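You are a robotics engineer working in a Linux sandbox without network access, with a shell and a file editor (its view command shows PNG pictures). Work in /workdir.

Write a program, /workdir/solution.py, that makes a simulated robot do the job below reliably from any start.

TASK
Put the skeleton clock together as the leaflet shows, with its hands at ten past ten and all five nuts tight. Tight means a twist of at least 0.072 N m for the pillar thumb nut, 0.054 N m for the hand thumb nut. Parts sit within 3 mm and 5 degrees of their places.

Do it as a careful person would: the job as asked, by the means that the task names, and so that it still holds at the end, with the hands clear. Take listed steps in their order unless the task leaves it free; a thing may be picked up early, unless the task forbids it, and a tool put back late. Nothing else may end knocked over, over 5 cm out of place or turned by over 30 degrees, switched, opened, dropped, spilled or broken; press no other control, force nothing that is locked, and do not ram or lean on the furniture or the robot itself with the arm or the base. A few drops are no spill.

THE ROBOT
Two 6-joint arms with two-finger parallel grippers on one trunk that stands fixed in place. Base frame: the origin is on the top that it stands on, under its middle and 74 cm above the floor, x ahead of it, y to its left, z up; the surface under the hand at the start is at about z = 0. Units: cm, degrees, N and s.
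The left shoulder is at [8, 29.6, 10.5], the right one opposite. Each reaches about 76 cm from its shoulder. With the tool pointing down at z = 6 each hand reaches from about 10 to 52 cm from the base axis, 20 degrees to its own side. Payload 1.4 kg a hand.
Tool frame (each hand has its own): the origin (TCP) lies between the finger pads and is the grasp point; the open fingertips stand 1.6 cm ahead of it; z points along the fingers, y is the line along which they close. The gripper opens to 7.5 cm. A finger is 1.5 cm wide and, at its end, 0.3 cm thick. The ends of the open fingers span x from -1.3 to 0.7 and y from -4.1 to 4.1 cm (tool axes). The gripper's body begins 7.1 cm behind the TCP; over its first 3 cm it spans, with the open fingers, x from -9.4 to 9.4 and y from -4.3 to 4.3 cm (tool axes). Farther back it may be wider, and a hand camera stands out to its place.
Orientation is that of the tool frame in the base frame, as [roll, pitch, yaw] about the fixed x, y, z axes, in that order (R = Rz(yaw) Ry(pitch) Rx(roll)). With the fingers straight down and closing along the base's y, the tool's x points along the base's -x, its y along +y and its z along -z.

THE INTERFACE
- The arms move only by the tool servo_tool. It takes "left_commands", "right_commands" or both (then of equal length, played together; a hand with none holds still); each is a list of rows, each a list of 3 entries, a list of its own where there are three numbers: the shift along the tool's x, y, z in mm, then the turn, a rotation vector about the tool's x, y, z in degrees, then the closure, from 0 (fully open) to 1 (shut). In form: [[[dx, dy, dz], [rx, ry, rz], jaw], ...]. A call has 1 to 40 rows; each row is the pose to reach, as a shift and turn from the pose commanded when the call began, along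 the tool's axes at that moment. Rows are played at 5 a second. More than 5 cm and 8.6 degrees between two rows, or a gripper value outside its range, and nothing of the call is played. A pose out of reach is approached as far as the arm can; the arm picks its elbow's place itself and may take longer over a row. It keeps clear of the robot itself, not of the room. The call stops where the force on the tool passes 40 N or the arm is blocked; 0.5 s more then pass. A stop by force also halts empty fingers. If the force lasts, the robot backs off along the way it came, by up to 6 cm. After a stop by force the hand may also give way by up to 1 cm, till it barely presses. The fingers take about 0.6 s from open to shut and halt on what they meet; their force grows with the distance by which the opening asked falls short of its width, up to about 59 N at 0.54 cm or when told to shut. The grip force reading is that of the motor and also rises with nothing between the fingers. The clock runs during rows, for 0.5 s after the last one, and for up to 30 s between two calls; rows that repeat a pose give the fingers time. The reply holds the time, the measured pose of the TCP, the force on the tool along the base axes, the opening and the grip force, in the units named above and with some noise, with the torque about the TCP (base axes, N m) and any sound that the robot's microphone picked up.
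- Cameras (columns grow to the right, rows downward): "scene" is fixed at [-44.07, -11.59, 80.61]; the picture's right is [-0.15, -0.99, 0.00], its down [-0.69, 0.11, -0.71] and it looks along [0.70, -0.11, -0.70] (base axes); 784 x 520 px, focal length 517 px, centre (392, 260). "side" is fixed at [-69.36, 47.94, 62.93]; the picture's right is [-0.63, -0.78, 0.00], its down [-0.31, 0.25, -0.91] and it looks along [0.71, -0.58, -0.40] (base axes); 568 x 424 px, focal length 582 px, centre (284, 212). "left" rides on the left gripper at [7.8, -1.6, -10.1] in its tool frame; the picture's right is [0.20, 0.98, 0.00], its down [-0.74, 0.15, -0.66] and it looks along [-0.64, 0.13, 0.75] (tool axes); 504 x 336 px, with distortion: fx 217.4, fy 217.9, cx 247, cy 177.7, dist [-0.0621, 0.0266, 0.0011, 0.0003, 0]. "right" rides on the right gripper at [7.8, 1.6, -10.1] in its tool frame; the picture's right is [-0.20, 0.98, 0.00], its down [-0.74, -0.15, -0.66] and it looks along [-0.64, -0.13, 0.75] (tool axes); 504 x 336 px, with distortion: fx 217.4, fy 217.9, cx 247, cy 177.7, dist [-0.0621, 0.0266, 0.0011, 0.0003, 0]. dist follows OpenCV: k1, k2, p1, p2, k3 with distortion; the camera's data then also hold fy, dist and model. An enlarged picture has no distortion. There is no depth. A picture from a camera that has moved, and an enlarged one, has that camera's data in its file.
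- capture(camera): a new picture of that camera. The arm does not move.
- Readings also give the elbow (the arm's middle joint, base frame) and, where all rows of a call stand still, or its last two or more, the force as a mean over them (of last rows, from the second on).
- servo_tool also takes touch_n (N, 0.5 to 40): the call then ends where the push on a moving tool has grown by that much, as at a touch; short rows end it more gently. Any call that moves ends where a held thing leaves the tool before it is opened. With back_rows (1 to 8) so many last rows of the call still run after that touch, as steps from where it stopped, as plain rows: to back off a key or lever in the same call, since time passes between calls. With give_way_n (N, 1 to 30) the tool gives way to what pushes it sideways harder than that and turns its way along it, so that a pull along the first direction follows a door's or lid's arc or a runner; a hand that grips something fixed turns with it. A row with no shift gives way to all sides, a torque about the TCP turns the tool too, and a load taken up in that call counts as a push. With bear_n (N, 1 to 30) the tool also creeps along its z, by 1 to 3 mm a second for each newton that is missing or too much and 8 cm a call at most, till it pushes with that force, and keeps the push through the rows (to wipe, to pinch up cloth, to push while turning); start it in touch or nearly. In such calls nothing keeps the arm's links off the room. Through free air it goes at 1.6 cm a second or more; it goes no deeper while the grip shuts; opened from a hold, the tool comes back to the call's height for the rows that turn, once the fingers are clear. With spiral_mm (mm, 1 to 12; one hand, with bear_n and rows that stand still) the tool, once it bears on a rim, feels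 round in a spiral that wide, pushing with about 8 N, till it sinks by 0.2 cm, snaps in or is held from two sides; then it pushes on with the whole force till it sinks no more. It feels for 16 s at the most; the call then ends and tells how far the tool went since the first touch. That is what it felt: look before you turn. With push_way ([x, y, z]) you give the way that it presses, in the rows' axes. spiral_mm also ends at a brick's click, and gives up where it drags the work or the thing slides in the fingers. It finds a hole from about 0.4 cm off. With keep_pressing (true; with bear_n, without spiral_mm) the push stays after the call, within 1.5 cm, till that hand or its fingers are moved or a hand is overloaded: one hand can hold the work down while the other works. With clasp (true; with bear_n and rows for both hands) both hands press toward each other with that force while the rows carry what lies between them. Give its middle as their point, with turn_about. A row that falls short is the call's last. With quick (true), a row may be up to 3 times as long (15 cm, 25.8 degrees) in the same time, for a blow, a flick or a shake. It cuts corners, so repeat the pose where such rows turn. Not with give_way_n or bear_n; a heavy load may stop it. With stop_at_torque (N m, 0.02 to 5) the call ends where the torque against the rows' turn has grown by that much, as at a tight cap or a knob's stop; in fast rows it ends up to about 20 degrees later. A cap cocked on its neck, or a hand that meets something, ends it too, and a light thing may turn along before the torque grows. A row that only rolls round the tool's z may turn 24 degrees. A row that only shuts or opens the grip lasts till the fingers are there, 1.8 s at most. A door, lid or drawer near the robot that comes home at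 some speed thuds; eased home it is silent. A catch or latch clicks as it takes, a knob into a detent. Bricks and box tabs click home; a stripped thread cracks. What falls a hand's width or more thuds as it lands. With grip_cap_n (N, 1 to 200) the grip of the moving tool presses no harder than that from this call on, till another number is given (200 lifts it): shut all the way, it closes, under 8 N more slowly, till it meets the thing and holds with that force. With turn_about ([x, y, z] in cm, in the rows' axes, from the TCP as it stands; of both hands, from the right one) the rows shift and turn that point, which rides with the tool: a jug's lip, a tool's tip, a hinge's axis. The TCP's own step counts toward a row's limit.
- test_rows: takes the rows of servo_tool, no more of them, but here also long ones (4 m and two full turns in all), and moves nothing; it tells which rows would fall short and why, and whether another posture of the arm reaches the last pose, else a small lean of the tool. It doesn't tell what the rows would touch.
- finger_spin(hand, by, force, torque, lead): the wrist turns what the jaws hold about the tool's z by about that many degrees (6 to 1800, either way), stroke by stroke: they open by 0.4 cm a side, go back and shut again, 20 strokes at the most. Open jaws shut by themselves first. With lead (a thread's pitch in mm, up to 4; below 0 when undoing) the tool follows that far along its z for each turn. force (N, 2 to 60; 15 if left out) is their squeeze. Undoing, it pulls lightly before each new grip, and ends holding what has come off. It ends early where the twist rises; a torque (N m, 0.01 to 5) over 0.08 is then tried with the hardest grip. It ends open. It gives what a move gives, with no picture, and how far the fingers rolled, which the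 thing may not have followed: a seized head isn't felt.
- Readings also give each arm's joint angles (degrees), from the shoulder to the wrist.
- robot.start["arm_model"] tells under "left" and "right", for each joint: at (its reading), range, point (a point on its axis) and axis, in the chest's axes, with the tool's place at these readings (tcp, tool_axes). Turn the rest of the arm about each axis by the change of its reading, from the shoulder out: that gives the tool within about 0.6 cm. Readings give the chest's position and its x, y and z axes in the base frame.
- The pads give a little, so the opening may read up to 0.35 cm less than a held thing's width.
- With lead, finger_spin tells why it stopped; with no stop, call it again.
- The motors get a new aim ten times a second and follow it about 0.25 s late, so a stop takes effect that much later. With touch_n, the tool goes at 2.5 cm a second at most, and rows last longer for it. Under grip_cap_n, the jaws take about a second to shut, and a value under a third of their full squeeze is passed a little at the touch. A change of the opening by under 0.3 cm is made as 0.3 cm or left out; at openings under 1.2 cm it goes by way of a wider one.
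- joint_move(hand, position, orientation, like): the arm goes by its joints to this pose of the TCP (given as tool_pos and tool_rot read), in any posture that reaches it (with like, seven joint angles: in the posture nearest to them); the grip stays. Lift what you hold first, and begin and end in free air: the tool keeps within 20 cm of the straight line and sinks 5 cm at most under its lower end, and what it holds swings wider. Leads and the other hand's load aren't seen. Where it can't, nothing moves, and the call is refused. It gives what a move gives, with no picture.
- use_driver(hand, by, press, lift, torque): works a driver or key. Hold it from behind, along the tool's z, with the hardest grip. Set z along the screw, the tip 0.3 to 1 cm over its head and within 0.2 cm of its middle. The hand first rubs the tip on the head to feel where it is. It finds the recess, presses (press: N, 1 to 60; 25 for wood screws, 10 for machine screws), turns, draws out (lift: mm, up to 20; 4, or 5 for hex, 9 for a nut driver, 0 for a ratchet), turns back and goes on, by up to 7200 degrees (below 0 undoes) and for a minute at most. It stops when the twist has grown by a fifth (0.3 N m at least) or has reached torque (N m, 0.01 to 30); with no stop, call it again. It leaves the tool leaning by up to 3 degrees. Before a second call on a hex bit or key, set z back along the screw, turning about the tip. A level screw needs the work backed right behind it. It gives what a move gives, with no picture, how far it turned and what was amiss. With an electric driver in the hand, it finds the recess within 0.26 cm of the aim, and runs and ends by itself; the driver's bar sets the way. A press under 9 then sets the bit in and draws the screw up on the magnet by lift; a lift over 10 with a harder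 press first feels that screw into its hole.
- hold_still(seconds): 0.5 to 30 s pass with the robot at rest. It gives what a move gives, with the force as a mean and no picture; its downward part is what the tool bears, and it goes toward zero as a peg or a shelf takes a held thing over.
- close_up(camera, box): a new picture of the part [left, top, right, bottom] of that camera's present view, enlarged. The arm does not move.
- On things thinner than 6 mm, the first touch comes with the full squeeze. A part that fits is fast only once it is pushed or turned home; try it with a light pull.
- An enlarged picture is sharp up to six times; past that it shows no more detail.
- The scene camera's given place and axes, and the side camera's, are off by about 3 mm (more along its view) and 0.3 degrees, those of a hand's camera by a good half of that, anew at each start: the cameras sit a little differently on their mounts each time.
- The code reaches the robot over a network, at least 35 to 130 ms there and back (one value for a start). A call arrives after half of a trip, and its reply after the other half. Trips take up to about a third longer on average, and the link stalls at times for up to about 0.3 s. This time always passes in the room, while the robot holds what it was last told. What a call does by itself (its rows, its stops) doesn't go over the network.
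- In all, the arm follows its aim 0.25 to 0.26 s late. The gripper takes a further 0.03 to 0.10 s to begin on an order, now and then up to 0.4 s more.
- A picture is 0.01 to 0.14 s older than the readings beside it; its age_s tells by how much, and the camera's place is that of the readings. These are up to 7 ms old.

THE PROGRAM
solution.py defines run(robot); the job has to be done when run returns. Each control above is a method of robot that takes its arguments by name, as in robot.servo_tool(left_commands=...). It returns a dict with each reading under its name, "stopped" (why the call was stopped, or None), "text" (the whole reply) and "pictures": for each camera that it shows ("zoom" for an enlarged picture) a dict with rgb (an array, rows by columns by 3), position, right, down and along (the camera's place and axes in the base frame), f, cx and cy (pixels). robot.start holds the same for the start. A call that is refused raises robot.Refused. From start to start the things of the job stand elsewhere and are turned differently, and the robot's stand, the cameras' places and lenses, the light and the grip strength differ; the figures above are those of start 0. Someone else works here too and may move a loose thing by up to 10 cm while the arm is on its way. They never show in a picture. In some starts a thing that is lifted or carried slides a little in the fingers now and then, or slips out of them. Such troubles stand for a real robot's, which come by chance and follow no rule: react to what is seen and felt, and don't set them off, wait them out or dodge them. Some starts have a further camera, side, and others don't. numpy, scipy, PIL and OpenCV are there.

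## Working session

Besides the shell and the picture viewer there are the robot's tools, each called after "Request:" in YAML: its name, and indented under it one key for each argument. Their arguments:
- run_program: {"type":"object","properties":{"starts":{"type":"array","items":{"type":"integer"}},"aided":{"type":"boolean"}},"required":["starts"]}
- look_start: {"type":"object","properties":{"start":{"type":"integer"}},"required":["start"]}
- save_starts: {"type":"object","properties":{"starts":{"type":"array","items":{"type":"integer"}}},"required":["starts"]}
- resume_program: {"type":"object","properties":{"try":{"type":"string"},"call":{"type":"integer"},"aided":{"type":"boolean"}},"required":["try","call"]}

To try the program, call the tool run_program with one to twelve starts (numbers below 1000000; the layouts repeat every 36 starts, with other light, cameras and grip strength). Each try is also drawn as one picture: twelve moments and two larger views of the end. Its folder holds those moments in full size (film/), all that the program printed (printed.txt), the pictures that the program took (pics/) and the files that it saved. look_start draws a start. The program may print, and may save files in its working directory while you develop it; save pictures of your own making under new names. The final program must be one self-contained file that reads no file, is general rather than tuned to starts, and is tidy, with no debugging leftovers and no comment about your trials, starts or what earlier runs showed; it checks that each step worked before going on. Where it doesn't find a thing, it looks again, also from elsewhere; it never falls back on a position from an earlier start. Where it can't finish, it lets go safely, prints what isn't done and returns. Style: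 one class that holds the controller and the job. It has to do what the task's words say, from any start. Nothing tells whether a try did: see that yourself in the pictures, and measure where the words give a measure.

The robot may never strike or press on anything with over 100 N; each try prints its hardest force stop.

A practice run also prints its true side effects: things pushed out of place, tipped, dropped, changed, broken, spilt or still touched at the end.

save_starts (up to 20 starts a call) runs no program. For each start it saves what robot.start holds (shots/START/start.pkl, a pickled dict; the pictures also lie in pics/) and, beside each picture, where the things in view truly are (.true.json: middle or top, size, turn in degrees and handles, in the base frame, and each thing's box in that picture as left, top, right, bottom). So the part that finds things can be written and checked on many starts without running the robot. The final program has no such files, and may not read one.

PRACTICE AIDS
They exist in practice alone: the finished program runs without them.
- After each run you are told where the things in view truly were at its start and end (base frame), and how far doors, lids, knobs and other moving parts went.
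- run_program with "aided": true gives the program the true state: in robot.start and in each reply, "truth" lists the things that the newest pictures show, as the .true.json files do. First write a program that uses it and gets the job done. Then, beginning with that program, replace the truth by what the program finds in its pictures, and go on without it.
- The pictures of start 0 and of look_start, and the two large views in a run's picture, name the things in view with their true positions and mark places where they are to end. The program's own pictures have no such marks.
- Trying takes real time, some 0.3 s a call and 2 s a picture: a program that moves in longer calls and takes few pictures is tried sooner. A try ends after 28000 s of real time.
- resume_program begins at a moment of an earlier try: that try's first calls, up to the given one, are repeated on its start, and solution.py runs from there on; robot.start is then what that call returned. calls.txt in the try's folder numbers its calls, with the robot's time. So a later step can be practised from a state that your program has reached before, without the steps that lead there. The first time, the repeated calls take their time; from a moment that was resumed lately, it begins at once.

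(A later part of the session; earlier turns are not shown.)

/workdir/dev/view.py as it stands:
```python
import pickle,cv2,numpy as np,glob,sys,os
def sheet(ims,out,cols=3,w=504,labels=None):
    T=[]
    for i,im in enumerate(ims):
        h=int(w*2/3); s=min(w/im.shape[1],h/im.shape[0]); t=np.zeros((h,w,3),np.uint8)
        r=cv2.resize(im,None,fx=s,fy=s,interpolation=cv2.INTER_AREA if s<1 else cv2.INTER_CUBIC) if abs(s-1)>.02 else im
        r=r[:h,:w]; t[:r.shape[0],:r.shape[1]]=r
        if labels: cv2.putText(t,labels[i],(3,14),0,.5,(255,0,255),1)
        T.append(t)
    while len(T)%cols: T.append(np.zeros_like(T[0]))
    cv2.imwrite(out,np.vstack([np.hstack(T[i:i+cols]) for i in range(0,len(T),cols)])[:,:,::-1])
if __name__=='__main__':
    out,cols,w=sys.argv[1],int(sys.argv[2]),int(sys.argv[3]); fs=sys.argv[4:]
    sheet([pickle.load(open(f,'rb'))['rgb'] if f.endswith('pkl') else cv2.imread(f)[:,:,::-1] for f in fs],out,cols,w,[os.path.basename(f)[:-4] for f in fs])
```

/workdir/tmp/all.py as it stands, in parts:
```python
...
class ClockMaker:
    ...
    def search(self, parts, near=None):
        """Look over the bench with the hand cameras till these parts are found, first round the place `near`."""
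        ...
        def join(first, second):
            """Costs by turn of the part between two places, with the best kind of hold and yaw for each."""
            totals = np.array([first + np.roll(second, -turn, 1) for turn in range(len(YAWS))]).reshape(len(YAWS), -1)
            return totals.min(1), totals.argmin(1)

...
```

Request:
run_program:
  starts: [0,3,5,6,7,16,26,33]

```text
start 0: the program ran to its end; ended at 514 s after 366 calls; force stops 1, the hardest at 40 N; side effects: none; picture: runs/036_start0/film.png
truly, at the start (base frame, cm): clock backboard middle [35.7, -25.7, 6.3], turned -41.0 degrees; mainspring barrel middle [25.8, -7.1, 2.4], turned -145.0 degrees; large clock wheel middle [-0.1, -15.2, 1.8], turned 16.0 degrees; copper clock wheel middle [-7.3, -8.5, 1.9], turned -47.0 degrees; escape wheel middle [24.2, -40.3, 2.2], turned -174.0 degrees; clock anchor middle [40.8, -12.2, 2.2], turned -20.0 degrees; clock front plate middle [46.1, -41.5, 1.2], turned -49.0 degrees; cannon pinion middle [18.2, 0.6, 2.4], turned -7.0 degrees; minute wheel middle [22.4, 8.0, 0.7], turned 151.0 degrees; hour wheel middle [36.6, -3.7, 1.1], turned 110.0 degrees; clock dial middle [38.2, -58.6, 1.3], turned -166.0 degrees; hour hand middle [68.3, -47.9, 0.4], turned -175.0 degrees; minute hand middle [74.3, -27.3, 0.4], turned -1.0 degrees; pillar thumb nut middle [53.7, -35.0, 0.5], turned 143.0 degrees; pillar thumb nut middle [53.5, -27.2, 0.5], turned 26.0 degrees; pillar thumb nut middle [61.0, -41.2, 0.5], turned 29.0 degrees
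truly, at the end (base frame, cm): clock backboard middle [35.7, -25.7, 6.3], turned -41.0 degrees; mainspring barrel middle [32.7, -24.2, 4.0], turned 144.0 degrees; large clock wheel middle [35.7, -25.7, 4.4], turned -60.0 degrees; copper clock wheel middle [38.6, -26.5, 4.5], turned 166.0 degrees; escape wheel middle [38.5, -23.8, 4.8], turned -80.0 degrees; clock anchor middle [37.0, -22.4, 4.8], turned -41.0 degrees; clock front plate middle [25.5, -41.5, 1.2], turned -50.0 degrees; cannon pinion middle [18.2, 0.6, 2.4], turned -7.0 degrees; minute wheel middle [22.4, 8.0, 0.7], turned 151.0 degrees; hour wheel middle [36.6, -3.7, 1.1], turned 110.0 degrees; clock dial middle [38.2, -58.6, 1.3], turned -166.0 degrees; hour hand middle [68.3, -47.9, 0.4], turned -175.0 degrees; minute hand middle [74.3, -27.3, 0.4], turned -1.0 degrees; pillar thumb nut middle [53.7, -35.0, 0.5], turned 143.0 degrees; pillar thumb nut middle [53.5, -27.2, 0.5], turned 26.0 degrees; pillar thumb nut middle [61.0, -41.2, 0.5], turned 29.0 degrees
missing []
FAILED Trouble('the front plate cannot be reached') ['fit_part:1760', 'advance:1714', 'plan:1492']

start 3: the program ran to its end; ended at 925 s after 725 calls; force stops 0; side effects: none; picture: runs/036_start3/film.png
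truly, at the start (base frame, cm): clock backboard middle [25.5, -8.1, 6.3], turned 5.0 degrees; mainspring barrel middle [43.1, 29.3, 2.2], turned 163.0 degrees; large clock wheel middle [26.6, 10.1, 2.8], turned -64.0 degrees; copper clock wheel middle [46.8, 19.3, 1.9], turned -85.0 degrees; escape wheel middle [7.8, 15.3, 2.2], turned -150.0 degrees; clock anchor middle [18.0, 33.2, 2.2], turned -9.0 degrees; clock front plate middle [29.4, -30.1, 1.2], turned -76.0 degrees; cannon pinion middle [38.2, -11.2, 1.4], turned 73.0 degrees; minute wheel middle [13.9, 21.3, 0.7], turned 140.0 degrees; hour wheel middle [13.3, 7.6, 1.1], turned -15.0 degrees; clock dial middle [18.9, -48.0, 1.3], turned -40.0 degrees; hour hand middle [50.3, -47.2, 0.4], turned -31.0 degrees; minute hand middle [39.3, -53.8, 0.4], turned -10.0 degrees; pillar thumb nut middle [48.9, -17.1, 0.5], turned 130.0 degrees; pillar thumb nut middle [47.5, -10.4, 0.5], turned -172.0 degrees; pillar thumb nut middle [45.0, -21.2, 0.5], turned -151.0 degrees
truly, at the end (base frame, cm): clock backboard middle [26.0, -8.9, 6.3], turned -1.0 degrees; mainspring barrel middle [22.8, -9.6, 4.0], turned 10.0 degrees; large clock wheel middle [26.0, -9.0, 4.4], turned -73.0 degrees; copper clock wheel middle [28.8, -7.7, 4.5], turned -85.0 degrees; escape wheel middle [27.0, -5.7, 4.8], turned -10.0 degrees; clock anchor middle [24.9, -5.6, 4.8], turned -1.0 degrees; clock front plate middle [29.4, -30.1, 1.2], turned -76.0 degrees; cannon pinion middle [38.2, -11.2, 1.4], turned 73.0 degrees; minute wheel middle [13.9, 21.3, 0.7], turned 140.0 degrees; hour wheel middle [13.3, 7.6, 1.1], turned -15.0 degrees; clock dial middle [18.9, -48.0, 1.3], turned -40.0 degrees; hour hand middle [50.3, -47.2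, 0.4], turned -31.0 degrees; minute hand middle [39.3, -53.8, 0.4], turned -10.0 degrees; pillar thumb nut middle [48.9, -17.1, 0.5], turned 130.0 degrees; pillar thumb nut middle [41.7, -30.9, 0.5], turned -112.0 degrees; hand thumb nut middle [49.7, -28.7, 0.5], turned 92.0 degrees
missing []
FAILED Trouble('the escape wheel was not found') ['run:1790', 'run:1856', 'fit_part:1758']

start 5: the program ran to its end; ended at 580 s after 455 calls; force stops 0; side effects: none; picture: runs/036_start5/film.png
truly, at the start (base frame, cm): clock backboard middle [29.8, -8.2, 6.3], turned -88.0 degrees; mainspring barrel middle [15.4, -15.2, 1.4], turned 112.0 degrees; large clock wheel middle [41.2, 9.1, 2.8], turned 121.0 degrees; copper clock wheel middle [48.8, 7.2, 2.9], turned -20.0 degrees; escape wheel middle [53.5, 27.4, 1.1], turned -96.0 degrees; clock anchor middle [39.1, 33.1, 2.2], turned -115.0 degrees; clock front plate middle [28.4, -28.3, 1.2], turned -94.0 degrees; cannon pinion middle [43.3, -4.0, 1.4], turned -108.0 degrees; minute wheel middle [49.3, 14.9, 1.7], turned -54.0 degrees; hour wheel middle [15.0, 13.9, 1.1], turned 170.0 degrees; clock dial middle [18.7, -44.5, 1.3], turned 14.0 degrees; hour hand middle [32.2, -50.4, 0.4], turned -101.0 degrees; minute hand middle [40.3, -36.9, 0.4], turned -58.0 degrees; pillar thumb nut middle [42.7, -17.5, 0.5], turned -19.0 degrees; pillar thumb nut middle [48.5, -25.4, 0.5], turned -107.0 degrees; pillar thumb nut middle [44.0, -25.3, 0.5], turned -135.0 degrees
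truly, at the end (base frame, cm): clock backboard middle [29.8, -8.2, 6.3], turned -88.0 degrees; mainspring barrel middle [28.9, -5.0, 4.0], turned 114.0 degrees; large clock wheel middle [29.9, -8.2, 4.4], turned 96.0 degrees; copper clock wheel middle [31.2, -10.9, 4.5], turned -48.0 degrees; escape wheel middle [53.5, 27.4, 1.1], turned -96.0 degrees; clock anchor middle [33.1, -7.0, 4.8], turned -88.0 degrees; clock front plate middle [28.4, -28.3, 1.2], turned -94.0 degrees; cannon pinion middle [43.3, -4.0, 1.4], turned -108.0 degrees; minute wheel middle [49.3, 14.9, 1.7], turned -54.0 degrees; hour wheel middle [15.0, 13.9, 1.1], turned 170.0 degrees; clock dial middle [18.7, -44.5, 1.3], turned 14.0 degrees; hour hand middle [32.2, -50.4, 0.4], turned -101.0 degrees; minute hand middle [40.3, -36.9, 0.4], turned -58.0 degrees; pillar thumb nut middle [42.7, -17.5, 0.5], turned -19.0 degrees; pillar thumb nut middle [48.5, -25.4, 0.5], turned -107.0 degrees; pillar thumb nut middle [44.0, -25.3, 0.5], turned -135.0 degrees
missing []
FAILED Trouble('the escape wheel cannot be reached') ['fit_part:1760', 'advance:1714', 'plan:1492']

start 6: the program ran to its end; ended at 1686 s after 848 calls; force stops 0; side effects: none; picture: runs/036_start6/film.png
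truly, at the start (base frame, cm): clock backboard middle [22.5, -16.7, 6.3], turned -160.0 degrees; mainspring barrel middle [14.4, 16.5, 1.4], turned -107.0 degrees; large clock wheel middle [35.2, 0.6, 2.8], turned -91.0 degrees; copper clock wheel middle [21.6, -1.6, 1.9], turned 118.0 degrees; escape wheel middle [36.4, 20.6, 3.2], turned -172.0 degrees; clock anchor middle [44.4, -10.4, 2.2], turned 154.0 degrees; clock front plate middle [28.6, -35.0, 1.2], turned 8.0 degrees; cannon pinion middle [50.4, 8.4, 0.5], turned 103.0 degrees; minute wheel middle [32.6, 6.5, 1.7], turned 79.0 degrees; hour wheel middle [45.6, 19.7, 2.1], turned -64.0 degrees; clock dial middle [13.2, -52.5, 1.3], turned -54.0 degrees; hour hand middle [43.8, -56.4, 0.4], turned 44.0 degrees; minute hand middle [34.9, -62.4, 0.4], turned -111.0 degrees; pillar thumb nut middle [38.4, -19.9, 0.5], turned -171.0 degrees; pillar thumb nut middle [50.9, -41.4, 0.5], turned -28.0 degrees; pillar thumb nut middle [18.0, -30.0, 0.5], turned -56.0 degrees
truly, at the end (base frame, cm): clock backboard middle [22.5, -16.8, 6.3], turned -160.0 degrees; mainspring barrel middle [25.2, -14.9, 4.0], turned -147.0 degrees; large clock wheel middle [22.5, -16.8, 4.4], turned -101.0 degrees; copper clock wheel middle [20.3, -18.9, 4.5], turned 109.0 degrees; escape wheel middle [22.8, -20.2, 4.8], turned 119.0 degrees; clock anchor middle [24.7, -19.5, 4.8], turned -159.0 degrees; clock front plate middle [22.4, -16.8, 8.3], turned -160.0 degrees; cannon pinion middle [50.4, 8.4, 0.5], turned 103.0 degrees; minute wheel middle [20.1, -16.2, 9.0], turned 14.0 degrees; hour wheel middle [45.6, 19.7, 2.1], turned -64.0 degrees; clock dial middle [13.2, -52.5, 1.3], turned -54.0 degrees; hour hand middle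 [43.8, -56.4, 0.4], turned 44.0 degrees; minute hand middle [34.9, -62.4, 0.4], turned -111.0 degrees; pillar thumb nut middle [26.8, -10.7, 7.8], turned -171.0 degrees; pillar thumb nut middle [15.2, -15.0, 7.8], turned -9.0 degrees; pillar thumb nut middle [28.6, -19.0, 7.8], turned 2.0 degrees
missing []
FAILED Trouble('the cannon pinion cannot be reached') ['fit_part:1760', 'advance:1714', 'plan:1492']

start 7: the program ran to its end; ended at 595 s after 411 calls; force stops 0; side effects: none; picture: runs/036_start7/film.png
truly, at the start (base frame, cm): clock backboard middle [22.0, 23.3, 6.3], turned 93.0 degrees; mainspring barrel middle [36.8, 43.7, 2.4], turned -110.0 degrees; large clock wheel middle [7.5, 47.1, 1.8], turned 19.0 degrees; copper clock wheel middle [39.5, 54.5, 2.9], turned -29.0 degrees; escape wheel middle [41.6, 30.3, 2.2], turned -59.0 degrees; clock anchor middle [47.3, 57.0, 3.2], turned 43.0 degrees; clock front plate middle [35.6, 6.4, 1.2], turned 7.0 degrees; cannon pinion middle [34.6, 58.2, 2.4], turned 75.0 degrees; minute wheel middle [34.1, 16.2, 0.7], turned 127.0 degrees; hour wheel middle [24.1, 47.8, 1.7], turned 45.0 degrees; clock dial middle [20.7, -10.6, 1.3], turned -178.0 degrees; hour hand middle [33.0, -15.1, 0.4], turned -63.0 degrees; minute hand middle [41.7, -9.7, 0.4], turned 101.0 degrees; pillar thumb nut middle [42.2, 24.7, 0.5], turned 12.0 degrees; pillar thumb nut middle [47.0, 20.7, 0.5], turned -149.0 degrees; pillar thumb nut middle [45.6, -2.3, 0.5], turned 169.0 degrees
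truly, at the end (base frame, cm): clock backboard middle [22.0, 23.3, 6.3], turned 93.0 degrees; mainspring barrel middle [22.9, 20.2, 4.0], turned 179.0 degrees; large clock wheel middle [22.0, 23.4, 4.4], turned -98.0 degrees; copper clock wheel middle [20.5, 26.0, 4.5], turned -124.0 degrees; escape wheel middle [18.6, 24.1, 4.8], turned -72.0 degrees; clock anchor middle [18.7, 22.0, 4.8], turned 93.0 degrees; clock front plate middle [30.9, 4.4, 1.2], turned 46.0 degrees; cannon pinion middle [34.6, 58.2, 2.4], turned 75.0 degrees; minute wheel middle [34.1, 16.2, 0.7], turned 127.0 degrees; hour wheel middle [24.1, 47.8, 1.7], turned 45.0 degrees; clock dial middle [20.7, -10.6, 1.3], turned -178.0 degrees; hour hand middle [33.0, -15.1, 0.4], turned -63.0 degrees; minute hand middle [41.7, -9.7, 0.4], turned 101.0 degrees; pillar thumb nut middle [42.2, 24.7, 0.5], turned 12.0 degrees; pillar thumb nut middle [47.0, 20.7, 0.5], turned -149.0 degrees; pillar thumb nut middle [45.6, -2.3, 0.5], turned 169.0 degrees
missing []
FAILED Trouble('the front plate is not in the fingers as it should be') ['advance:1717', 'pick:1560', 'see_held:1181']

start 16: the program ran to its end; ended at 1730 s after 1577 calls; force stops 0; side effects: none; picture: runs/036_start16/film.png
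truly, at the start (base frame, cm): clock backboard middle [39.0, 2.5, 6.3], turned -86.0 degrees; mainspring barrel middle [21.3, 26.4, 2.1], turned -119.0 degrees; large clock wheel middle [28.2, 48.4, 1.8], turned 0.0 degrees; copper clock wheel middle [22.3, 1.6, 1.9], turned -17.0 degrees; escape wheel middle [43.1, 28.9, 3.2], turned 107.0 degrees; clock anchor middle [12.2, 0.0, 2.2], turned -93.0 degrees; clock front plate middle [31.1, -17.8, 1.2], turned -82.0 degrees; cannon pinion middle [56.8, 25.0, 1.4], turned 19.0 degrees; minute wheel middle [32.2, 16.1, 1.7], turned -91.0 degrees; hour wheel middle [47.8, 16.6, 1.1], turned -109.0 degrees; clock dial middle [29.3, -34.0, 1.3], turned -105.0 degrees; hour hand middle [54.8, -41.8, 0.4], turned 116.0 degrees; minute hand middle [31.9, -45.6, 0.4], turned 83.0 degrees; pillar thumb nut middle [42.7, -17.8, 0.5], turned -130.0 degrees; pillar thumb nut middle [43.5, -13.3, 0.5], turned 32.0 degrees; pillar thumb nut middle [39.5, -27.6, 0.5], turned 161.0 degrees
truly, at the end (base frame, cm): clock backboard middle [37.2, 1.4, 6.3], turned -99.0 degrees; mainspring barrel middle [36.9, 4.7, 4.0], turned 125.0 degrees; large clock wheel middle [37.3, 1.3, 4.4], turned -98.0 degrees; copper clock wheel middle [38.1, -1.5, 4.5], turned -26.0 degrees; escape wheel middle [40.4, -0.1, 4.8], turned -16.0 degrees; clock anchor middle [40.7, 2.0, 4.8], turned -98.0 degrees; clock front plate middle [31.1, -17.8, 1.2], turned -82.0 degrees; cannon pinion middle [56.8, 25.0, 1.4], turned 19.0 degrees; minute wheel middle [32.2, 16.1, 1.7], turned -91.0 degrees; hour wheel middle [47.8, 16.6, 1.1], turned -109.0 degrees; clock dial middle [29.3, -34.0, 1.3], turned -105.0 degrees; hour hand middle [54.8, -41.8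, 0.4], turned 116.0 degrees; minute hand middle [31.9, -45.6, 0.4], turned 83.0 degrees; pillar thumb nut middle [42.7, -17.8, 0.5], turned -130.0 degrees; pillar thumb nut middle [43.5, -13.3, 0.5], turned 32.0 degrees; pillar thumb nut middle [47.6, -21.6, 0.5], turned -13.0 degrees
missing []
FAILED Trouble('the escape wheel is not where it was') ['pick:1539', 'see_part:1165', 'lose:1196']

start 26: the program ran to its end; ended at 2300 s after 1182 calls; force stops 0; side effects: none; picture: runs/036_start26/film.png
truly, at the start (base frame, cm): clock backboard middle [40.2, 3.0, 6.3], turned -171.0 degrees; mainspring barrel middle [11.7, 2.6, 1.4], turned 149.0 degrees; large clock wheel middle [21.5, 41.6, 1.8], turned -105.0 degrees; copper clock wheel middle [21.3, 15.6, 2.9], turned -165.0 degrees; escape wheel middle [21.8, 3.5, 2.2], turned -84.0 degrees; clock anchor middle [31.1, 19.8, 3.2], turned -143.0 degrees; clock front plate middle [25.5, -19.3, 1.2], turned -98.0 degrees; cannon pinion middle [29.3, 43.0, 1.4], turned -16.0 degrees; minute wheel middle [16.8, 23.3, 1.4], turned -143.0 degrees; hour wheel middle [38.6, 22.5, 2.1], turned -110.0 degrees; clock dial middle [24.3, -40.4, 1.3], turned 13.0 degrees; hour hand middle [35.9, -33.1, 0.4], turned -121.0 degrees; minute hand middle [56.9, -40.5, 0.4], turned -162.0 degrees; pillar thumb nut middle [45.2, -8.5, 0.5], turned 103.0 degrees; pillar thumb nut middle [42.8, -12.9, 0.5], turned -2.0 degrees; pillar thumb nut middle [49.3, -10.2, 0.5], turned -172.0 degrees
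truly, at the end (base frame, cm): clock backboard middle [40.3, 2.8, 6.3], turned -170.0 degrees; mainspring barrel middle [43.4, 4.2, 4.0], turned -126.0 degrees; large clock wheel middle [40.4, 2.8, 4.4], turned 161.0 degrees; copper clock wheel middle [37.9, 1.1, 4.5], turned 158.0 degrees; escape wheel middle [40.0, -0.6, 4.8], turned -103.0 degrees; clock anchor middle [42.0, -0.2, 4.8], turned -171.0 degrees; clock front plate middle [40.3, 2.8, 8.3], turned -170.0 degrees; cannon pinion middle [29.3, 43.0, 1.4], turned -16.0 degrees; minute wheel middle [16.8, 23.3, 1.4], turned -143.0 degrees; hour wheel middle [38.6, 22.5, 2.1], turned -110.0 degrees; clock dial middle [24.3, -40.4, 1.3], turned 13.0 degrees; hour hand middle [35.9, -33.1, 0.4], turned -121.0 degrees; minute hand middle [56.9, -40.5, 0.4], turned -162.0 degrees; pillar thumb nut middle [33.5, 6.0, 7.8], turned 97.0 degrees; pillar thumb nut middle [36.1, -2.1, 7.8], turned -13.0 degrees; pillar thumb nut middle [46.0, -0.5, 7.8], turned 140.0 degrees
missing []
FAILED Trouble('the arm was stopped on its way down') ['advance:1717', 'pick:1544', 'stroke:912']

start 33: the program ran to its end; ended at 3000 s after 1855 calls; force stops 0; side effects: none; picture: runs/036_start33/film.png
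truly, at the start (base frame, cm): clock backboard middle [24.9, 3.6, 6.3], turned 10.0 degrees; mainspring barrel middle [33.9, 30.1, 2.4], turned -78.0 degrees; large clock wheel middle [52.0, 31.0, 1.8], turned 98.0 degrees; copper clock wheel middle [8.7, 16.5, 1.4], turned 52.0 degrees; escape wheel middle [42.1, 11.2, 2.2], turned -137.0 degrees; clock anchor middle [31.5, -11.0, 2.2], turned -174.0 degrees; clock front plate middle [17.9, -15.9, 1.2], turned -6.0 degrees; cannon pinion middle [25.4, 37.2, 2.4], turned -31.0 degrees; minute wheel middle [40.6, 39.9, 1.2], turned 48.0 degrees; hour wheel middle [41.8, 18.0, 2.1], turned -101.0 degrees; clock dial middle [23.6, -35.5, 1.3], turned -28.0 degrees; hour hand middle [51.8, -42.3, 0.4], turned -136.0 degrees; minute hand middle [40.3, -43.5, 0.4], turned -81.0 degrees; pillar thumb nut middle [40.0, -5.9, 0.5], turned -114.0 degrees; pillar thumb nut middle [40.4, -15.5, 0.5], turned 99.0 degrees; pillar thumb nut middle [39.1, -11.9, 0.5], turned 36.0 degrees
truly, at the end (base frame, cm): clock backboard middle [24.9, 3.6, 6.3], turned 9.0 degrees; mainspring barrel middle [21.8, 2.3, 4.0], turned 157.0 degrees; large clock wheel middle [24.9, 3.6, 4.4], turned 48.0 degrees; escape wheel middle [25.2, 7.0, 4.8], turned 174.0 degrees; clock anchor middle [23.2, 6.7, 4.8], turned 9.0 degrees; clock front plate middle [24.9, 3.6, 8.3], turned 9.0 degrees; cannon pinion middle [24.8, 3.6, 9.7], turned -105.0 degrees; minute wheel middle [27.0, 2.5, 9.0], turned -77.0 degrees; hour wheel middle [24.8, 3.6, 9.8], turned -117.0 degrees; clock dial middle [24.9, 3.6, 8.7], turned 9.0 degrees; hour hand middle [23.5, 4.2, 10.5], turned 64.0 degrees; minute hand middle [26.7, 5.1, 11.2], turned -51.0 degrees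; pillar thumb nut middle [19.5, -1.5, 7.8], turned -92.0 degrees; pillar thumb nut middle [19.3, 6.9, 7.8], turned 124.0 degrees; pillar thumb nut middle [29.1, 8.6, 7.8], turned 40.0 degrees; pillar thumb nut middle [31.7, 0.5, 7.8], turned 28.0 degrees
missing []
FAILED TimeoutError() ['follow:871', 'play:850', 'call:1798']
```

```bash
cd /workdir; for s in 0 7; do echo == $s; grep -n "TROUBLE\|!!\|plan front\|set down\|RESULT" runs/036_start$s/log.txt | cut -c1-260; done; tail -32 runs/036_start7/log.txt | head -18 | cut -c1-150
```

```text
== 0
149:[194 t252 c40] RESULT barrel [-0.02 -0.05  0.03  0.03  0.04 -0.  ]
176:[222 t294 c42] RESULT large wheel [-0.03  0.02  0.02  0.08 -0.01 -0.  ]
203:[251 t347 c45] RESULT copper wheel [-0.02 -0.02  0.01 -0.07  0.11  0.  ]
232:[281 t385 c48] RESULT anchor [-0.04 -0.01  0.05  0.17  0.21  0.7 ]
256:[306 t420 c49] RESULT escape wheel [ 0.01 -0.01 -0.01 -0.04 -0.38  0.  ]
258:[306 t420 c50] plan front plate right True [ 34.86 -25.77   7.1 ] 16.0 [-16.32  29.4   -0.07 -44.33   3.2   12.63] [  7.9    0.81  20.29 -36.53  -1.34  -3.95]
270:   !! 319 servo_tool stopped in row 1 (right hand): the force on the tool passed its limit at 40 N (the readings are from after the stop); the commanded pose is now the measured one | time: 441.2 right joints allow a turn about the tool's z of: [130.0, -11
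272:[321 t444 c50] TROUBLE the front plate slipped out of the fingers
278:[331 t454 c52] plan front plate right True [ 34.86 -25.77   7.1 ] 16.0 [-16.32  30.63  -1.47 -43.91   3.28  12.79] [  7.9    0.81  20.29 -36.53  -1.34  -3.95]
294:[349 t485 c53] TROUBLE the front plate is not in the fingers as it should be
296:[353 t493 c53] TROUBLE in recover the front plate is not in the fingers as it should be
297:[355 t496 c53] plan front plate right True [ 34.84 -25.75   7.1 ] 16.0 [-32.48 -15.12  42.43 -42.19  -2.47 -11.44] [  8.25   1.06  20.06 -35.73  -5.51 -18.8 ]
299:[357 t499 c55] TROUBLE the front plate cannot be reached
300:[360 t505 c55] TROUBLE the front plate cannot be reached
301:[363 t510 c55] TROUBLE the front plate cannot be reached
== 7
149:[182 t243 c47] RESULT barrel [0.06 0.   0.02 0.   0.11 0.  ]
176:[210 t290 c49] RESULT large wheel [ 0.05 -0.01 -0.05  0.11  0.05 -0.  ]
203:[238 t328 c51] RESULT copper wheel [ 0.06  0.02  0.01  0.14 -0.21  0.  ]
210:[244 t342 c53] TROUBLE the anchor is not where it was
249:[291 t407 c56] RESULT anchor [-0.04 -0.02  0.03 -0.19 -0.28  0.43]
273:[316 t441 c58] RESULT escape wheel [ 0.01 -0.04 -0.02  0.52  0.03 -0.  ]
275:[316 t441 c58] plan front plate left True [21.34 22.5   7.1 ] 16.0 [-38.16  20.93  14.06 -46.63 -11.22 -41.85] [-25.3  -30.    43.2  -26.5    8.03  28.94]
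303:[346 t490 c61] TROUBLE the front plate is not in the fingers as it should be
305:[351 t506 c61] set down [-0.1   0.05  0.13]
307:[355 t511 c62] plan front plate left True [21.34 22.54  7.1 ] 16.0 [-46.68  15.69  20.14 -51.05  -3.83 -11.37] [-24.74 -30.6   43.64 -27.88   4.03  13.9 ]
321:[370 t536 c63] TROUBLE the front plate is not in the fingers as it should be
323:[373 t541 c63] TROUBLE in recover the front plate is not in the fingers as it should be
324:[376 t546 c63] plan front plate left True [21.34 22.54  7.1 ] 16.0 [-47.24  14.82  14.68 -43.51   0.9    3.82] [-24.74 -30.6   43.64 -27.88   4.03  13.9 ]
326:[378 t548 c64] TROUBLE the front plate is not where it was
333:[390 t558 c65] plan front plate left True [21.34 22.54  7.1 ] 16.0 [-46.6   15.58  20.74 -51.29  -3.34  -7.93] [-24.74 -30.6   43.64 -27.88   4.03  13.9 ]
347:[405 t586 c66] TROUBLE the front plate is not in the fingers as it should be
349:[408 t590 c66] TROUBLE in recover the front plate is not in the fingers as it should be
[396 t570 c66]   see front plate [0.73 0.64] [ 0.09  0.05 -0.05 -0.02  0.02 -0.03]
[396 t570 c66] pick miss [ 0.11  0.09 -0.49]
[398 t574 c66]   see front plate [0.73 0.66] [ 0.08  0.03 -0.01  0.03  0.02  0.03]
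[398 t574 c66] pick miss [ 0.13  0.05 -0.46]
[400 t577 c66]   see front plate [0.73 0.65] [ 0.19  0.12  0.03 -0.05 -0.07  0.11]
[400 t577 c66] pick miss [ 0.42 -0.16  0.37]
[402 t581 c66]   see front plate [0.71 0.64] [ 0.25  0.11  0.02  0.06 -0.02  0.08]
[402 t581 c66] pick miss [0.36 0.05 0.37]
[403 t583 c66] width 1.52 33.9
[405 t586 c66]   see held [0.15 2.  ] [-0.01  0.02  0.07 -0.28  0.82  0.39]
[405 t586 c66] TROUBLE the front plate is not in the fingers as it should be
[408 t590 c66]   see held [0.15 2.  ] [ 0.03 -0.03  0.07 -0.38  0.54  0.5 ]
[408 t590 c66] TROUBLE in recover the front plate is not in the fingers as it should be
Traceback (most recent call last):
  File "solution.py", line 1790, in run
    try: f(robot); print('done')
         ~^^^^^^^
  File "solution.py", line 1856, in run
```

```bash
cd /workdir; sed -n 259,272p runs/036_start0/log.txt | cut -c1-130; sed -n 276,303p runs/036_start7/log.txt | cut -c1-130; ls runs/036_start0/o | grep jpg | tail -22 | tr '\n' ' '; ls runs/036_start7/o | grep jpg | tail -45 | tr '\n' ' '
```

```text
[308 t423 c50]   see front plate [0.8  0.77] [-0.08 -0.29 -0.23 -0.03  0.03 -0.49]
[310 t427 c50]   see front plate [0.75 0.73] [ 0.03  0.28 -0.01  0.02 -0.03  0.52]
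[310 t427 c50] pick miss [ 0.03  0.29 -1.64]
[312 t430 c50]   see front plate [0.76 0.73] [ 0.    0.02 -0.08  0.05  0.06  0.03]
[312 t430 c50] pick miss [ 0.17  0.33 -1.57]
[314 t433 c50]   see front plate [0.77 0.73] [-0.03  0.04 -0.04  0.04  0.03  0.03]
[314 t433 c50] pick miss [ 0.34  0.3  -1.5 ]
[316 t436 c50]   see front plate [0.75 0.73] [ 0.01 -0.01 -0.03  0.03  0.03  0.02]
[316 t436 c50] pick miss [ 0.1   0.37 -1.59]
[318 t440 c50]   see front plate [0.75 0.72] [-0.01  0.02 -0.02  0.02  0.04  0.  ]
[318 t440 c50] pick miss [ 0.15  0.36 -1.57]
   !! 319 servo_tool stopped in row 1 (right hand): the force on the tool passed its limit at 40 N (the readings are from after th
[320 t442 c50] width 1.66 0.1
[321 t444 c50] TROUBLE the front plate slipped out of the fingers
[318 t449 c59]   see front plate [0.77 0.65] [-0.06 -0.31  0.33  0.07  0.2  -0.38]
[320 t452 c59]   see front plate [0.75 0.63] [0.1  0.22 0.01 0.12 0.   0.44]
[320 t452 c59] pick miss [-0.04  0.2  -1.07]
[322 t456 c59]   see front plate [0.73 0.64] [ 0.02 -0.1  -0.02 -0.03 -0.06 -0.4 ]
[322 t456 c59] pick miss [-0.12 -0.15 -0.23]
[324 t460 c60]   see front plate [0.73 0.64] [-0.07 -0.12 -0.03 -0.01  0.   -0.67]
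[324 t460 c60] pick miss [ 0.   -0.16 -0.19]
[326 t463 c60]   see front plate [0.74 0.65] [-0.07 -0.1   0.01 -0.06  0.02 -0.65]
[326 t463 c60] pick miss [-0.18 -0.22 -0.06]
[328 t467 c60]   see front plate [0.73 0.64] [-0.07 -0.11 -0.01  0.01  0.   -0.87]
[328 t467 c60] pick miss [ 0.   -0.13 -0.28]
[329 t468 c60] width 1.53 31.9
[331 t471 c60]   see held [0.7 2. ] [ 0.19 -0.12  0.54  0.02 -0.33  0.02]
[333 t477 c60]   see board 0.6957186546650251 [-0.01  0.1  -0.    0.07 -0.09  0.16]
[334 t477 c60]   see held [0.72 1.  ] [ 0.01  0.02  0.01 -0.11 -0.07  0.12]
[334 t477 c60] off [-0.13  0.37  8.28  1.14  0.35 -0.36] [1.1, -0.9, -0.1]
[336 t480 c60]   see board 0.7030706685922128 [ 0.03  0.09  0.01  0.07 -0.08  0.18]
[337 t480 c60]   see held [0.72 1.  ] [-0.   -0.   -0.    0.07  0.11  0.04]
[337 t480 c60] off [-0.16  0.3   5.55  0.45  0.6  -0.5 ] [0.9, -0.8, 0.1]
[339 t484 c60]   see board 0.590261576275138 [ 0.03  0.05  0.02  0.06 -0.16  0.12]
[340 t484 c61]   see held [0.35 2.  ] [ 0.25  0.02 -0.01 -0.29  4.17  0.66]
[340 t484 c61] off [-0.04 -0.15  5.72  4.72  0.17  0.69] [1.2, 0.0, 0.2]
[342 t488 c61]   see board 0.6806910392394993 [ 0.08  0.06 -0.02  0.06 -0.06  0.07]
[343 t488 c61]   see held [0.44 1.  ] [-0.01  0.01  0.01 -0.04  0.21  0.1 ]
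[343 t488 c61] off [0.05 0.13 5.95 0.34 0.1  0.09] [0.6, -0.7, -0.4]
[345 t490 c61]   see board 0.6232385137238974 [ 0.01  0.06 -0.05  0.11 -0.   -0.03]
[346 t490 c61]   see held [0.23 2.  ] [-0.43 -0.04 -0.71 -0.14  1.47  0.15]
[346 t490 c61] TROUBLE the front plate is not in the fingers as it should be
0299.jpg 0301.jpg 0302.jpg 0305.jpg 0306.jpg 0308.jpg 0310.jpg 0312.jpg 0314.jpg 0316.jpg 0318.jpg 0333.jpg 0335.jpg 0337.jpg 0339.jpg 0341.jpg 0343.jpg 0346.jpg 0348.jpg 0349.jpg 0353.jpg 0357.jpg 0305.jpg 0306.jpg 0308.jpg 0309.jpg 0311.jpg 0312.jpg 0315.jpg 0316.jpg 0318.jpg 0320.jpg 0322.jpg 0324.jpg 0326.jpg 0328.jpg 0331.jpg 0333.jpg 0334.jpg 0336.jpg 0337.jpg 0339.jpg 0340.jpg 0342.jpg 0343.jpg 0345.jpg 0346.jpg 0349.jpg 0354.jpg 0357.jpg 0359.jpg 0361.jpg 0363.jpg 0365.jpg 0367.jpg 0370.jpg 0373.jpg 0378.jpg 0384.jpg 0392.jpg 0394.jpg 0396.jpg 0398.jpg 0400.jpg 0402.jpg 0405.jpg 0408.jpg 
```

```bash
cd /workdir; python3 dev/view.py tmp/a.png 3 440 runs/036_start0/o/0318.jpg runs/036_start0/o/0343.jpg runs/036_start0/o/0349.jpg runs/036_start7/o/0328.jpg runs/036_start7/o/0331.jpg runs/036_start7/o/0337.jpg runs/036_start7/o/0340.jpg runs/036_start7/o/0346.jpg runs/036_start7/o/0370.jpg
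```

```text
(no output)
```

View /workdir/tmp/a.png

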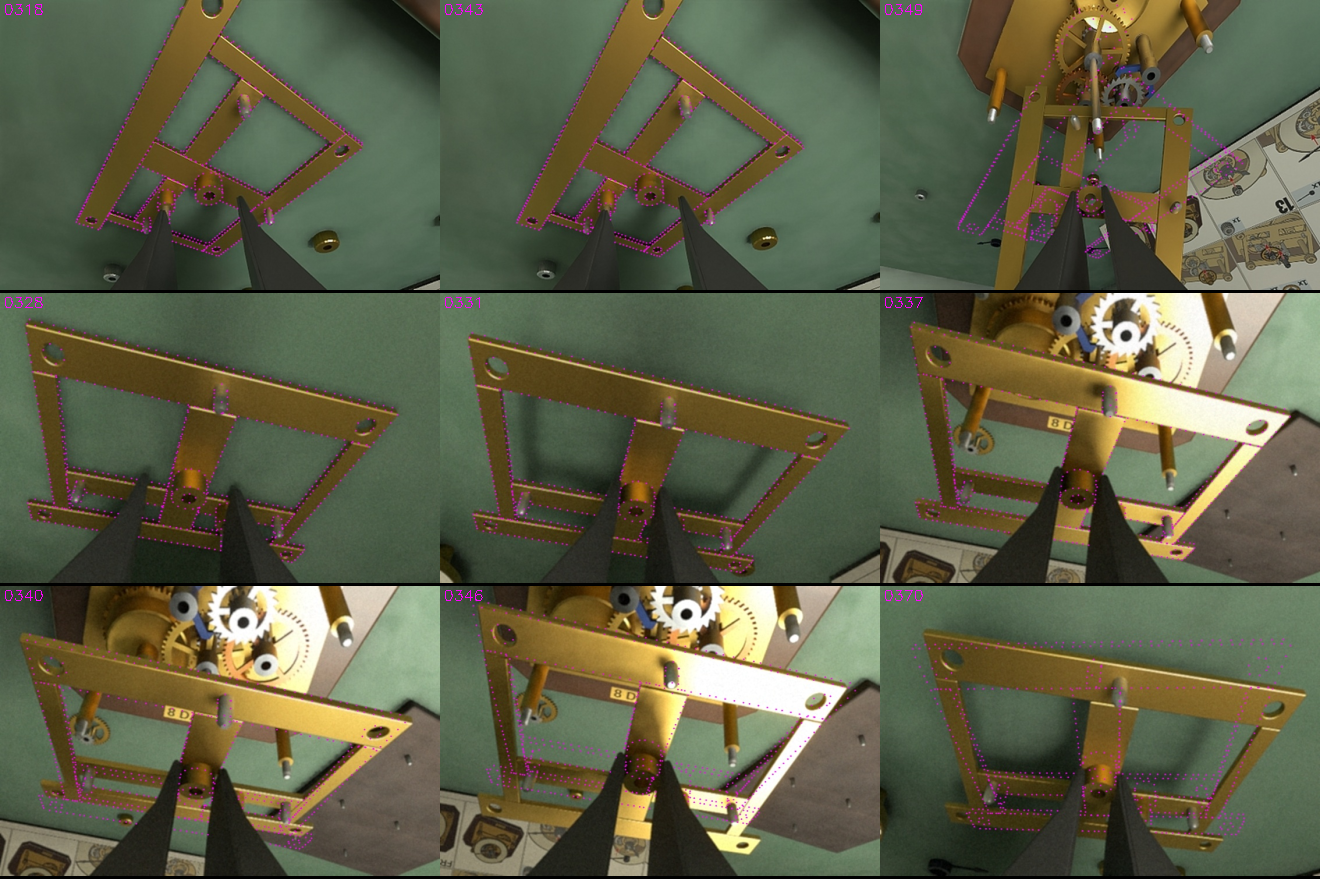

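```bash
cd /workdir; cat > dev/st.py <<'E'
import re,sys,glob,numpy as np
def vec(l): return np.array([float(x) for x in re.findall(r'-?\d+\.?\d*',l[l.rindex('['):])])
rows={}
for d in sorted(glob.glob(f'/workdir/runs/{sys.argv[1]}_*'),key=lambda d:int(d.split('start')[-1])):
    st=d.split('start')[-1]; name=None
    for l in open(d+'/log.txt'):
        if '] plan ' in l: name=re.search(r'plan (.*?) (left|right)',l)[1]; name=re.sub(r' \d','',name); ms=[]; w=None
        elif 'pick miss' in l: ms.append(vec(l))
        elif '] width' in l: w=float(l.split()[-2]); first=True
        elif 'see held' in l and w is not None and first:
            first=False; rows.setdefault(name,[]).append((st,len(ms),ms[0][2]+1,ms[1][2],ms[-1][2],w,vec(l)[2],float(re.search(r'held \[(\S+)',l)[1])))
for n,r in rows.items():
    r=r[:10]
    print(n,' st',' '.join(x[0] for x in r))
    for k,t in ((1,'n'),(3,'z 1st'),(4,'z last'),(5,'width'),(6,'held dz')): print('   ',t.ljust(8),' '.join(f'{x[k]:5.2f}' for x in r))
E
python3 dev/st.py 036
```

```text
barrel  st 0 3 5 6 7 16 26 33
    n         2.00  2.00  5.00  2.00  2.00  2.00  2.00  3.00
    z 1st     0.03 -0.01 -0.12 -0.02 -0.01 -0.05  0.05  0.03
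    z last    0.03 -0.01  0.06 -0.02 -0.01 -0.05  0.05  0.08
    width     1.12  1.15  1.13  1.14  1.12  1.13  1.10  1.11
    held dz   0.15  0.14  0.18  0.14  0.01 -0.01  0.05  0.10
large wheel  st 0 3 5 6 7 16 26 33
    n         2.00  2.00  2.00  2.00  2.00  2.00  2.00  4.00
    z 1st     0.00  0.03 -0.03 -0.02  0.01  0.02  0.08 -0.26
    z last    0.00  0.03 -0.03 -0.02  0.01  0.02  0.08  0.01
    width     1.03  1.08  1.03  1.08  1.07  1.09  1.06  1.08
    held dz   0.11 -0.16  0.08  0.18  0.16 -0.02  0.01  0.19
copper wheel  st 0 3 5 6 7 16 26 33
    n         2.00  4.00  4.00  2.00  2.00  2.00  4.00  2.00
    z 1st    -0.04  0.26  0.27  0.01 -0.08  0.07 -0.18 -0.01
    z last   -0.04 -0.09 -0.07  0.01 -0.08  0.07  0.07 -0.01
    width     1.09  1.01  1.08  1.05  1.01  1.09  1.03  1.05
    held dz   0.11  0.35  0.02  0.08  0.20  0.12  0.08  0.11
anchor  st 0 3 5 6 7 16 26 33
    n         3.00  4.00  2.00  2.00  5.00  2.00  3.00  2.00
    z 1st    -0.12  0.13  0.03 -0.04  0.49 -0.04 -0.12 -0.02
    z last   -0.07 -0.10  0.03 -0.04  0.03 -0.04 -0.01 -0.02
    width     1.03  1.05  1.08  1.05  1.05  1.04  1.03  1.03
    held dz   0.23  0.11  0.15  0.02 -0.02 -0.03  0.11  0.05
escape wheel  st 0 3 6 7 16 16 26 33
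    n         2.00  2.00  2.00  2.00  2.00  5.00  2.00  2.00
    z 1st    -0.01  0.02  0.02  0.07 -0.02 -0.40 -0.03  0.04
    z last   -0.01  0.02  0.02  0.07 -0.02 -0.23 -0.03  0.04
    width     1.01  1.01  1.02  1.05  1.04  1.02  1.03  1.05
    held dz   0.20  0.10  0.08  0.05  0.23  0.33  0.07  0.18
front plate  st 0 6 7 7 7 26 33
    n         5.00  5.00  5.00  5.00  5.00  2.00  3.00
    z 1st     0.16 -0.65 -0.23 -0.56 -0.49 -0.02 -0.16
    z last   -1.55  0.16 -0.28 -0.47  0.37 -0.02  0.09
    width     1.33  1.29  1.53  1.60  1.52  1.33  1.30
    held dz   1.74 -0.11  0.54  0.01  0.07  0.03  0.11
pillar nut  st 6 6 6 6 26 26 26 26 33 33
    n         2.00  2.00  2.00  3.00  4.00  3.00  2.00  3.00  3.00  4.00
    z 1st    -0.01 -0.07 -0.04  0.11 -0.12 -0.14 -0.10  0.20 -0.13  0.02
    z last   -0.01 -0.07 -0.04  0.01  0.04 -0.09 -0.10  0.06  0.04  0.06
    width     1.47  1.50  1.41  1.44  1.48  1.41  1.44  1.41  1.46  1.49
    held dz   0.12  0.20  0.05 -0.09  0.19  0.13  0.18  0.02  0.02  0.14
minute wheel  st 6 33 33
    n         2.00  5.00  3.00
    z 1st    -0.08  0.13  0.06
    z last   -0.08  0.02 -0.08
    width     0.96  1.03  1.03
    held dz   0.21  0.15  0.27
cannon pinion  st 33
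    n         4.00
    z 1st     0.37
    z last   -0.06
    width     0.73
    held dz   0.15
hour wheel  st 33
    n         3.00
    z 1st     0.13
    z last    0.02
    width     1.59
    held dz   0.20
dial  st 33
    n         3.00
    z 1st     0.05
    z last    0.06
    width     2.21
    held dz   0.13
hour hand  st 33
    n         4.00
    z 1st    -0.21
    z last    0.05
    width     1.76
    held dz   0.10
minute hand  st 33
    n         2.00
    z 1st    -0.08
    z last   -0.08
    width     1.30
    held dz   0.11
hand nut  st 33
    n         5.00
    z 1st    -0.24
    z last   -0.10
    width     1.11
    held dz   0.11
```

```bash
cd /workdir; for s in 3 16; do echo == $s; grep -A34 "plan escape" runs/036_start$s/log.txt | head -40 | grep -v "see board\|pick miss\|see escape" | cut -c1-150; done; echo == 26;  grep "TROUBLE\|!!\|plan min" runs/036_start26/log.txt | grep -v "torque against" | cut -c1-330 | tail -8
```

```text
== 3
[293 t421 c61] plan escape wheel right True [25.97 -4.77  2.6 ] 24.0 [ 88.94  27.35  -3.77 -48.3    1.83   0.94] [ 51.96  -1.54  27.19 -48.53   6.7   
[301 t443 c62] width 1.01 32.1
[303 t445 c62]   see held [0.6 1. ] [ 0.02  0.02  0.1   0.25 -0.37 -0.17]
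[306 t450 c62]   see held [0.61 1.  ] [-0.01 -0.    0.01  0.06  0.03  0.02]
[306 t450 c62] off [-0.24  0.11  5.52 -0.11  0.42  0.76] [0.6, 2.2, 0.6]
[309 t453 c62]   see held [0.62 1.  ] [ 0.    0.01 -0.01  0.05  0.04  0.02]
[309 t453 c62] off [ 0.19 -0.24  2.77 -0.37 -0.03 -0.39] [0.0, 0.0, 1.5]
[312 t457 c62]   see held [0.63 1.  ] [-0.    0.    0.   -0.    0.02  0.01]
[312 t457 c62] off [0.03 0.03 2.93 0.   0.17 0.06] [0.0, -0.3, 1.1]
[315 t460 c63]   see held [0.63 1.  ] [ 0.    0.01 -0.01 -0.03  0.11  0.04]
[315 t460 c63] off [-0.02 -0.02  2.    0.01  0.34  0.12] [0.4, -0.5, 1.4]
[318 t463 c63]   see held [0.63 1.  ] [-0.07 -0.07  0.   -0.94  0.84  0.16]
[318 t463 c63] off [ 0.01 -0.02  0.21 -0.99  0.79 -0.03] [1.3, -0.4, 4.2]
[322 t469 c63]   see held [0.6 1. ] [-0.21 -0.24 -0.01 -3.19  2.86  0.54]
[322 t469 c63] off [-0.02 -0.06  0.27 -3.09  1.97  2.9 ] [4.3, 2.7, 4.9]
[327 t476 c63]   see held [0.63 2.  ] [-0.36 -0.53 -0.16 -3.47  3.42  0.61]
[327 t476 c63] off [-0.01 -0.07  0.32 -3.57  2.1   6.13] [6.2, 1.3, 6.2]
   !! 328 servo_tool stopped in row 9 (right hand): the held thing left the tool; the commanded pose is now the measured one | time: 479.3 right joint
[329 t480 c63] TROUBLE the escape wheel slipped out of the fingers
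[335 t495 c64] look left 533.38 2027.95 [-50.54 -13.96  -0.21  -7.36 -10.59   9.72]
[337 t495 c64]   see peg board 0.5797332702647975 [-0.04 -0.3  -0.06  0.19 -0.69 -0.21]
== 16
[281 t351 c59] plan escape wheel left True [41.99  2.39  2.6 ] 24.0 [ -1.59   8.5   20.74 -52.07   0.1    0.77] [-39.72  26.69  -7.47 -42.43   4.61  1
[288 t364 c59] width 1.04 30.8
[290 t366 c59]   see held [0.63 1.  ] [ 0.08 -0.01  0.23 -0.12 -0.46 -0.06]
[293 t370 c59]   see held [0.53 2.  ] [-0.02 -0.    0.01 -0.01  0.05 -0.01]
[293 t370 c59] off [ 0.04 -0.32  5.66 -0.32  0.13 -0.44] [-0.3, -0.2, 1.5]
[296 t374 c60]   see held [0.57 1.  ] [-0.07  0.05 -0.09 -0.02  0.08 -0.02]
[296 t374 c60] off [-0.21 -0.07  2.62 -0.66  0.33 -0.04] [3.4, -2.6, 0.7]
[299 t378 c60]   see held [0.51 1.  ] [-0.01 -0.01  0.01 -0.01 -0.03 -0.  ]
[299 t378 c60] off [-0.03 -0.05  2.89 -0.11  0.15  0.14] [3.2, -2.5, 1.1]
[302 t380 c60]   see held [0.45 1.  ] [ 0.02 -0.   -0.01 -0.04  0.02 -0.02]
[302 t380 c60] off [-0.04 -0.06  1.72 -0.13  0.1   0.27] [-0.8, 0.5, 0.9]
[305 t383 c60]   see held [0.45 1.  ] [-0.12  0.06  0.01  0.73  1.52  0.01]
[305 t383 c60] off [-0.   -0.03  0.61 -1.24  0.58  0.28] [0.8, -0.5, 6.7]
[309 t389 c60]   see held [0.29 2.  ] [-0.01  0.12  0.01  1.36  0.32  0.53]
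[309 t389 c60] TROUBLE the escape wheel is not in the fingers as it should be
[312 t396 c61]   see held [0.58 1.  ] [-0.03  0.39 -0.04  3.9   1.53  0.33]
[314 t403 c61] set down [ 0.1 -0.1 -0.1]
[318 t408 c61] plan escape wheel left True [41.98  2.38  2.6 ] 24.0 [-49.96  42.05 -26.39 -39.31  -5.1   -9.25] [-39.71  26.65  -7.41 -42.5    4.47  1
== 26
[1159 t2250 c115] TROUBLE the arm was stopped on its way down
[1163 t2256 c115] plan minute wheel right True [37.98  3.47  8.32] 51.0 [ 81.14  32.58   4.03 -78.77   6.19  49.94] [ 48.47   9.08  23.11 -82.63  -5.95  -5.65]
[1163 t2256 c122] TROUBLE no free way for the arm
[1167 t2268 c122] plan minute wheel right True [37.98  3.47  8.32] 51.0 [ 81.14  32.58   4.03 -78.77   6.19  49.94] [ 48.47   9.08  23.11 -82.63  -5.95  -5.65]
[1167 t2268 c129] TROUBLE no free way for the arm
[1171 t2281 c130] plan minute wheel right True [37.98  3.47  8.32] 51.0 [ 81.14  32.58   4.03 -78.77   6.19  49.94] [ 48.47   9.08  23.11 -82.63  -5.95  -5.65]
   !! 1177 servo_tool None | time: 2293.2 right hand out of reach, approached as far as the arm can: row 13 (row 13: the arm would meet the robot's body; short by 0.5 cm and 0.0 degrees) right joints allow a turn about the tool's z of: [170.0, 0.0]
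[1178 t2294 c130] TROUBLE the arm was stopped on its way down
```

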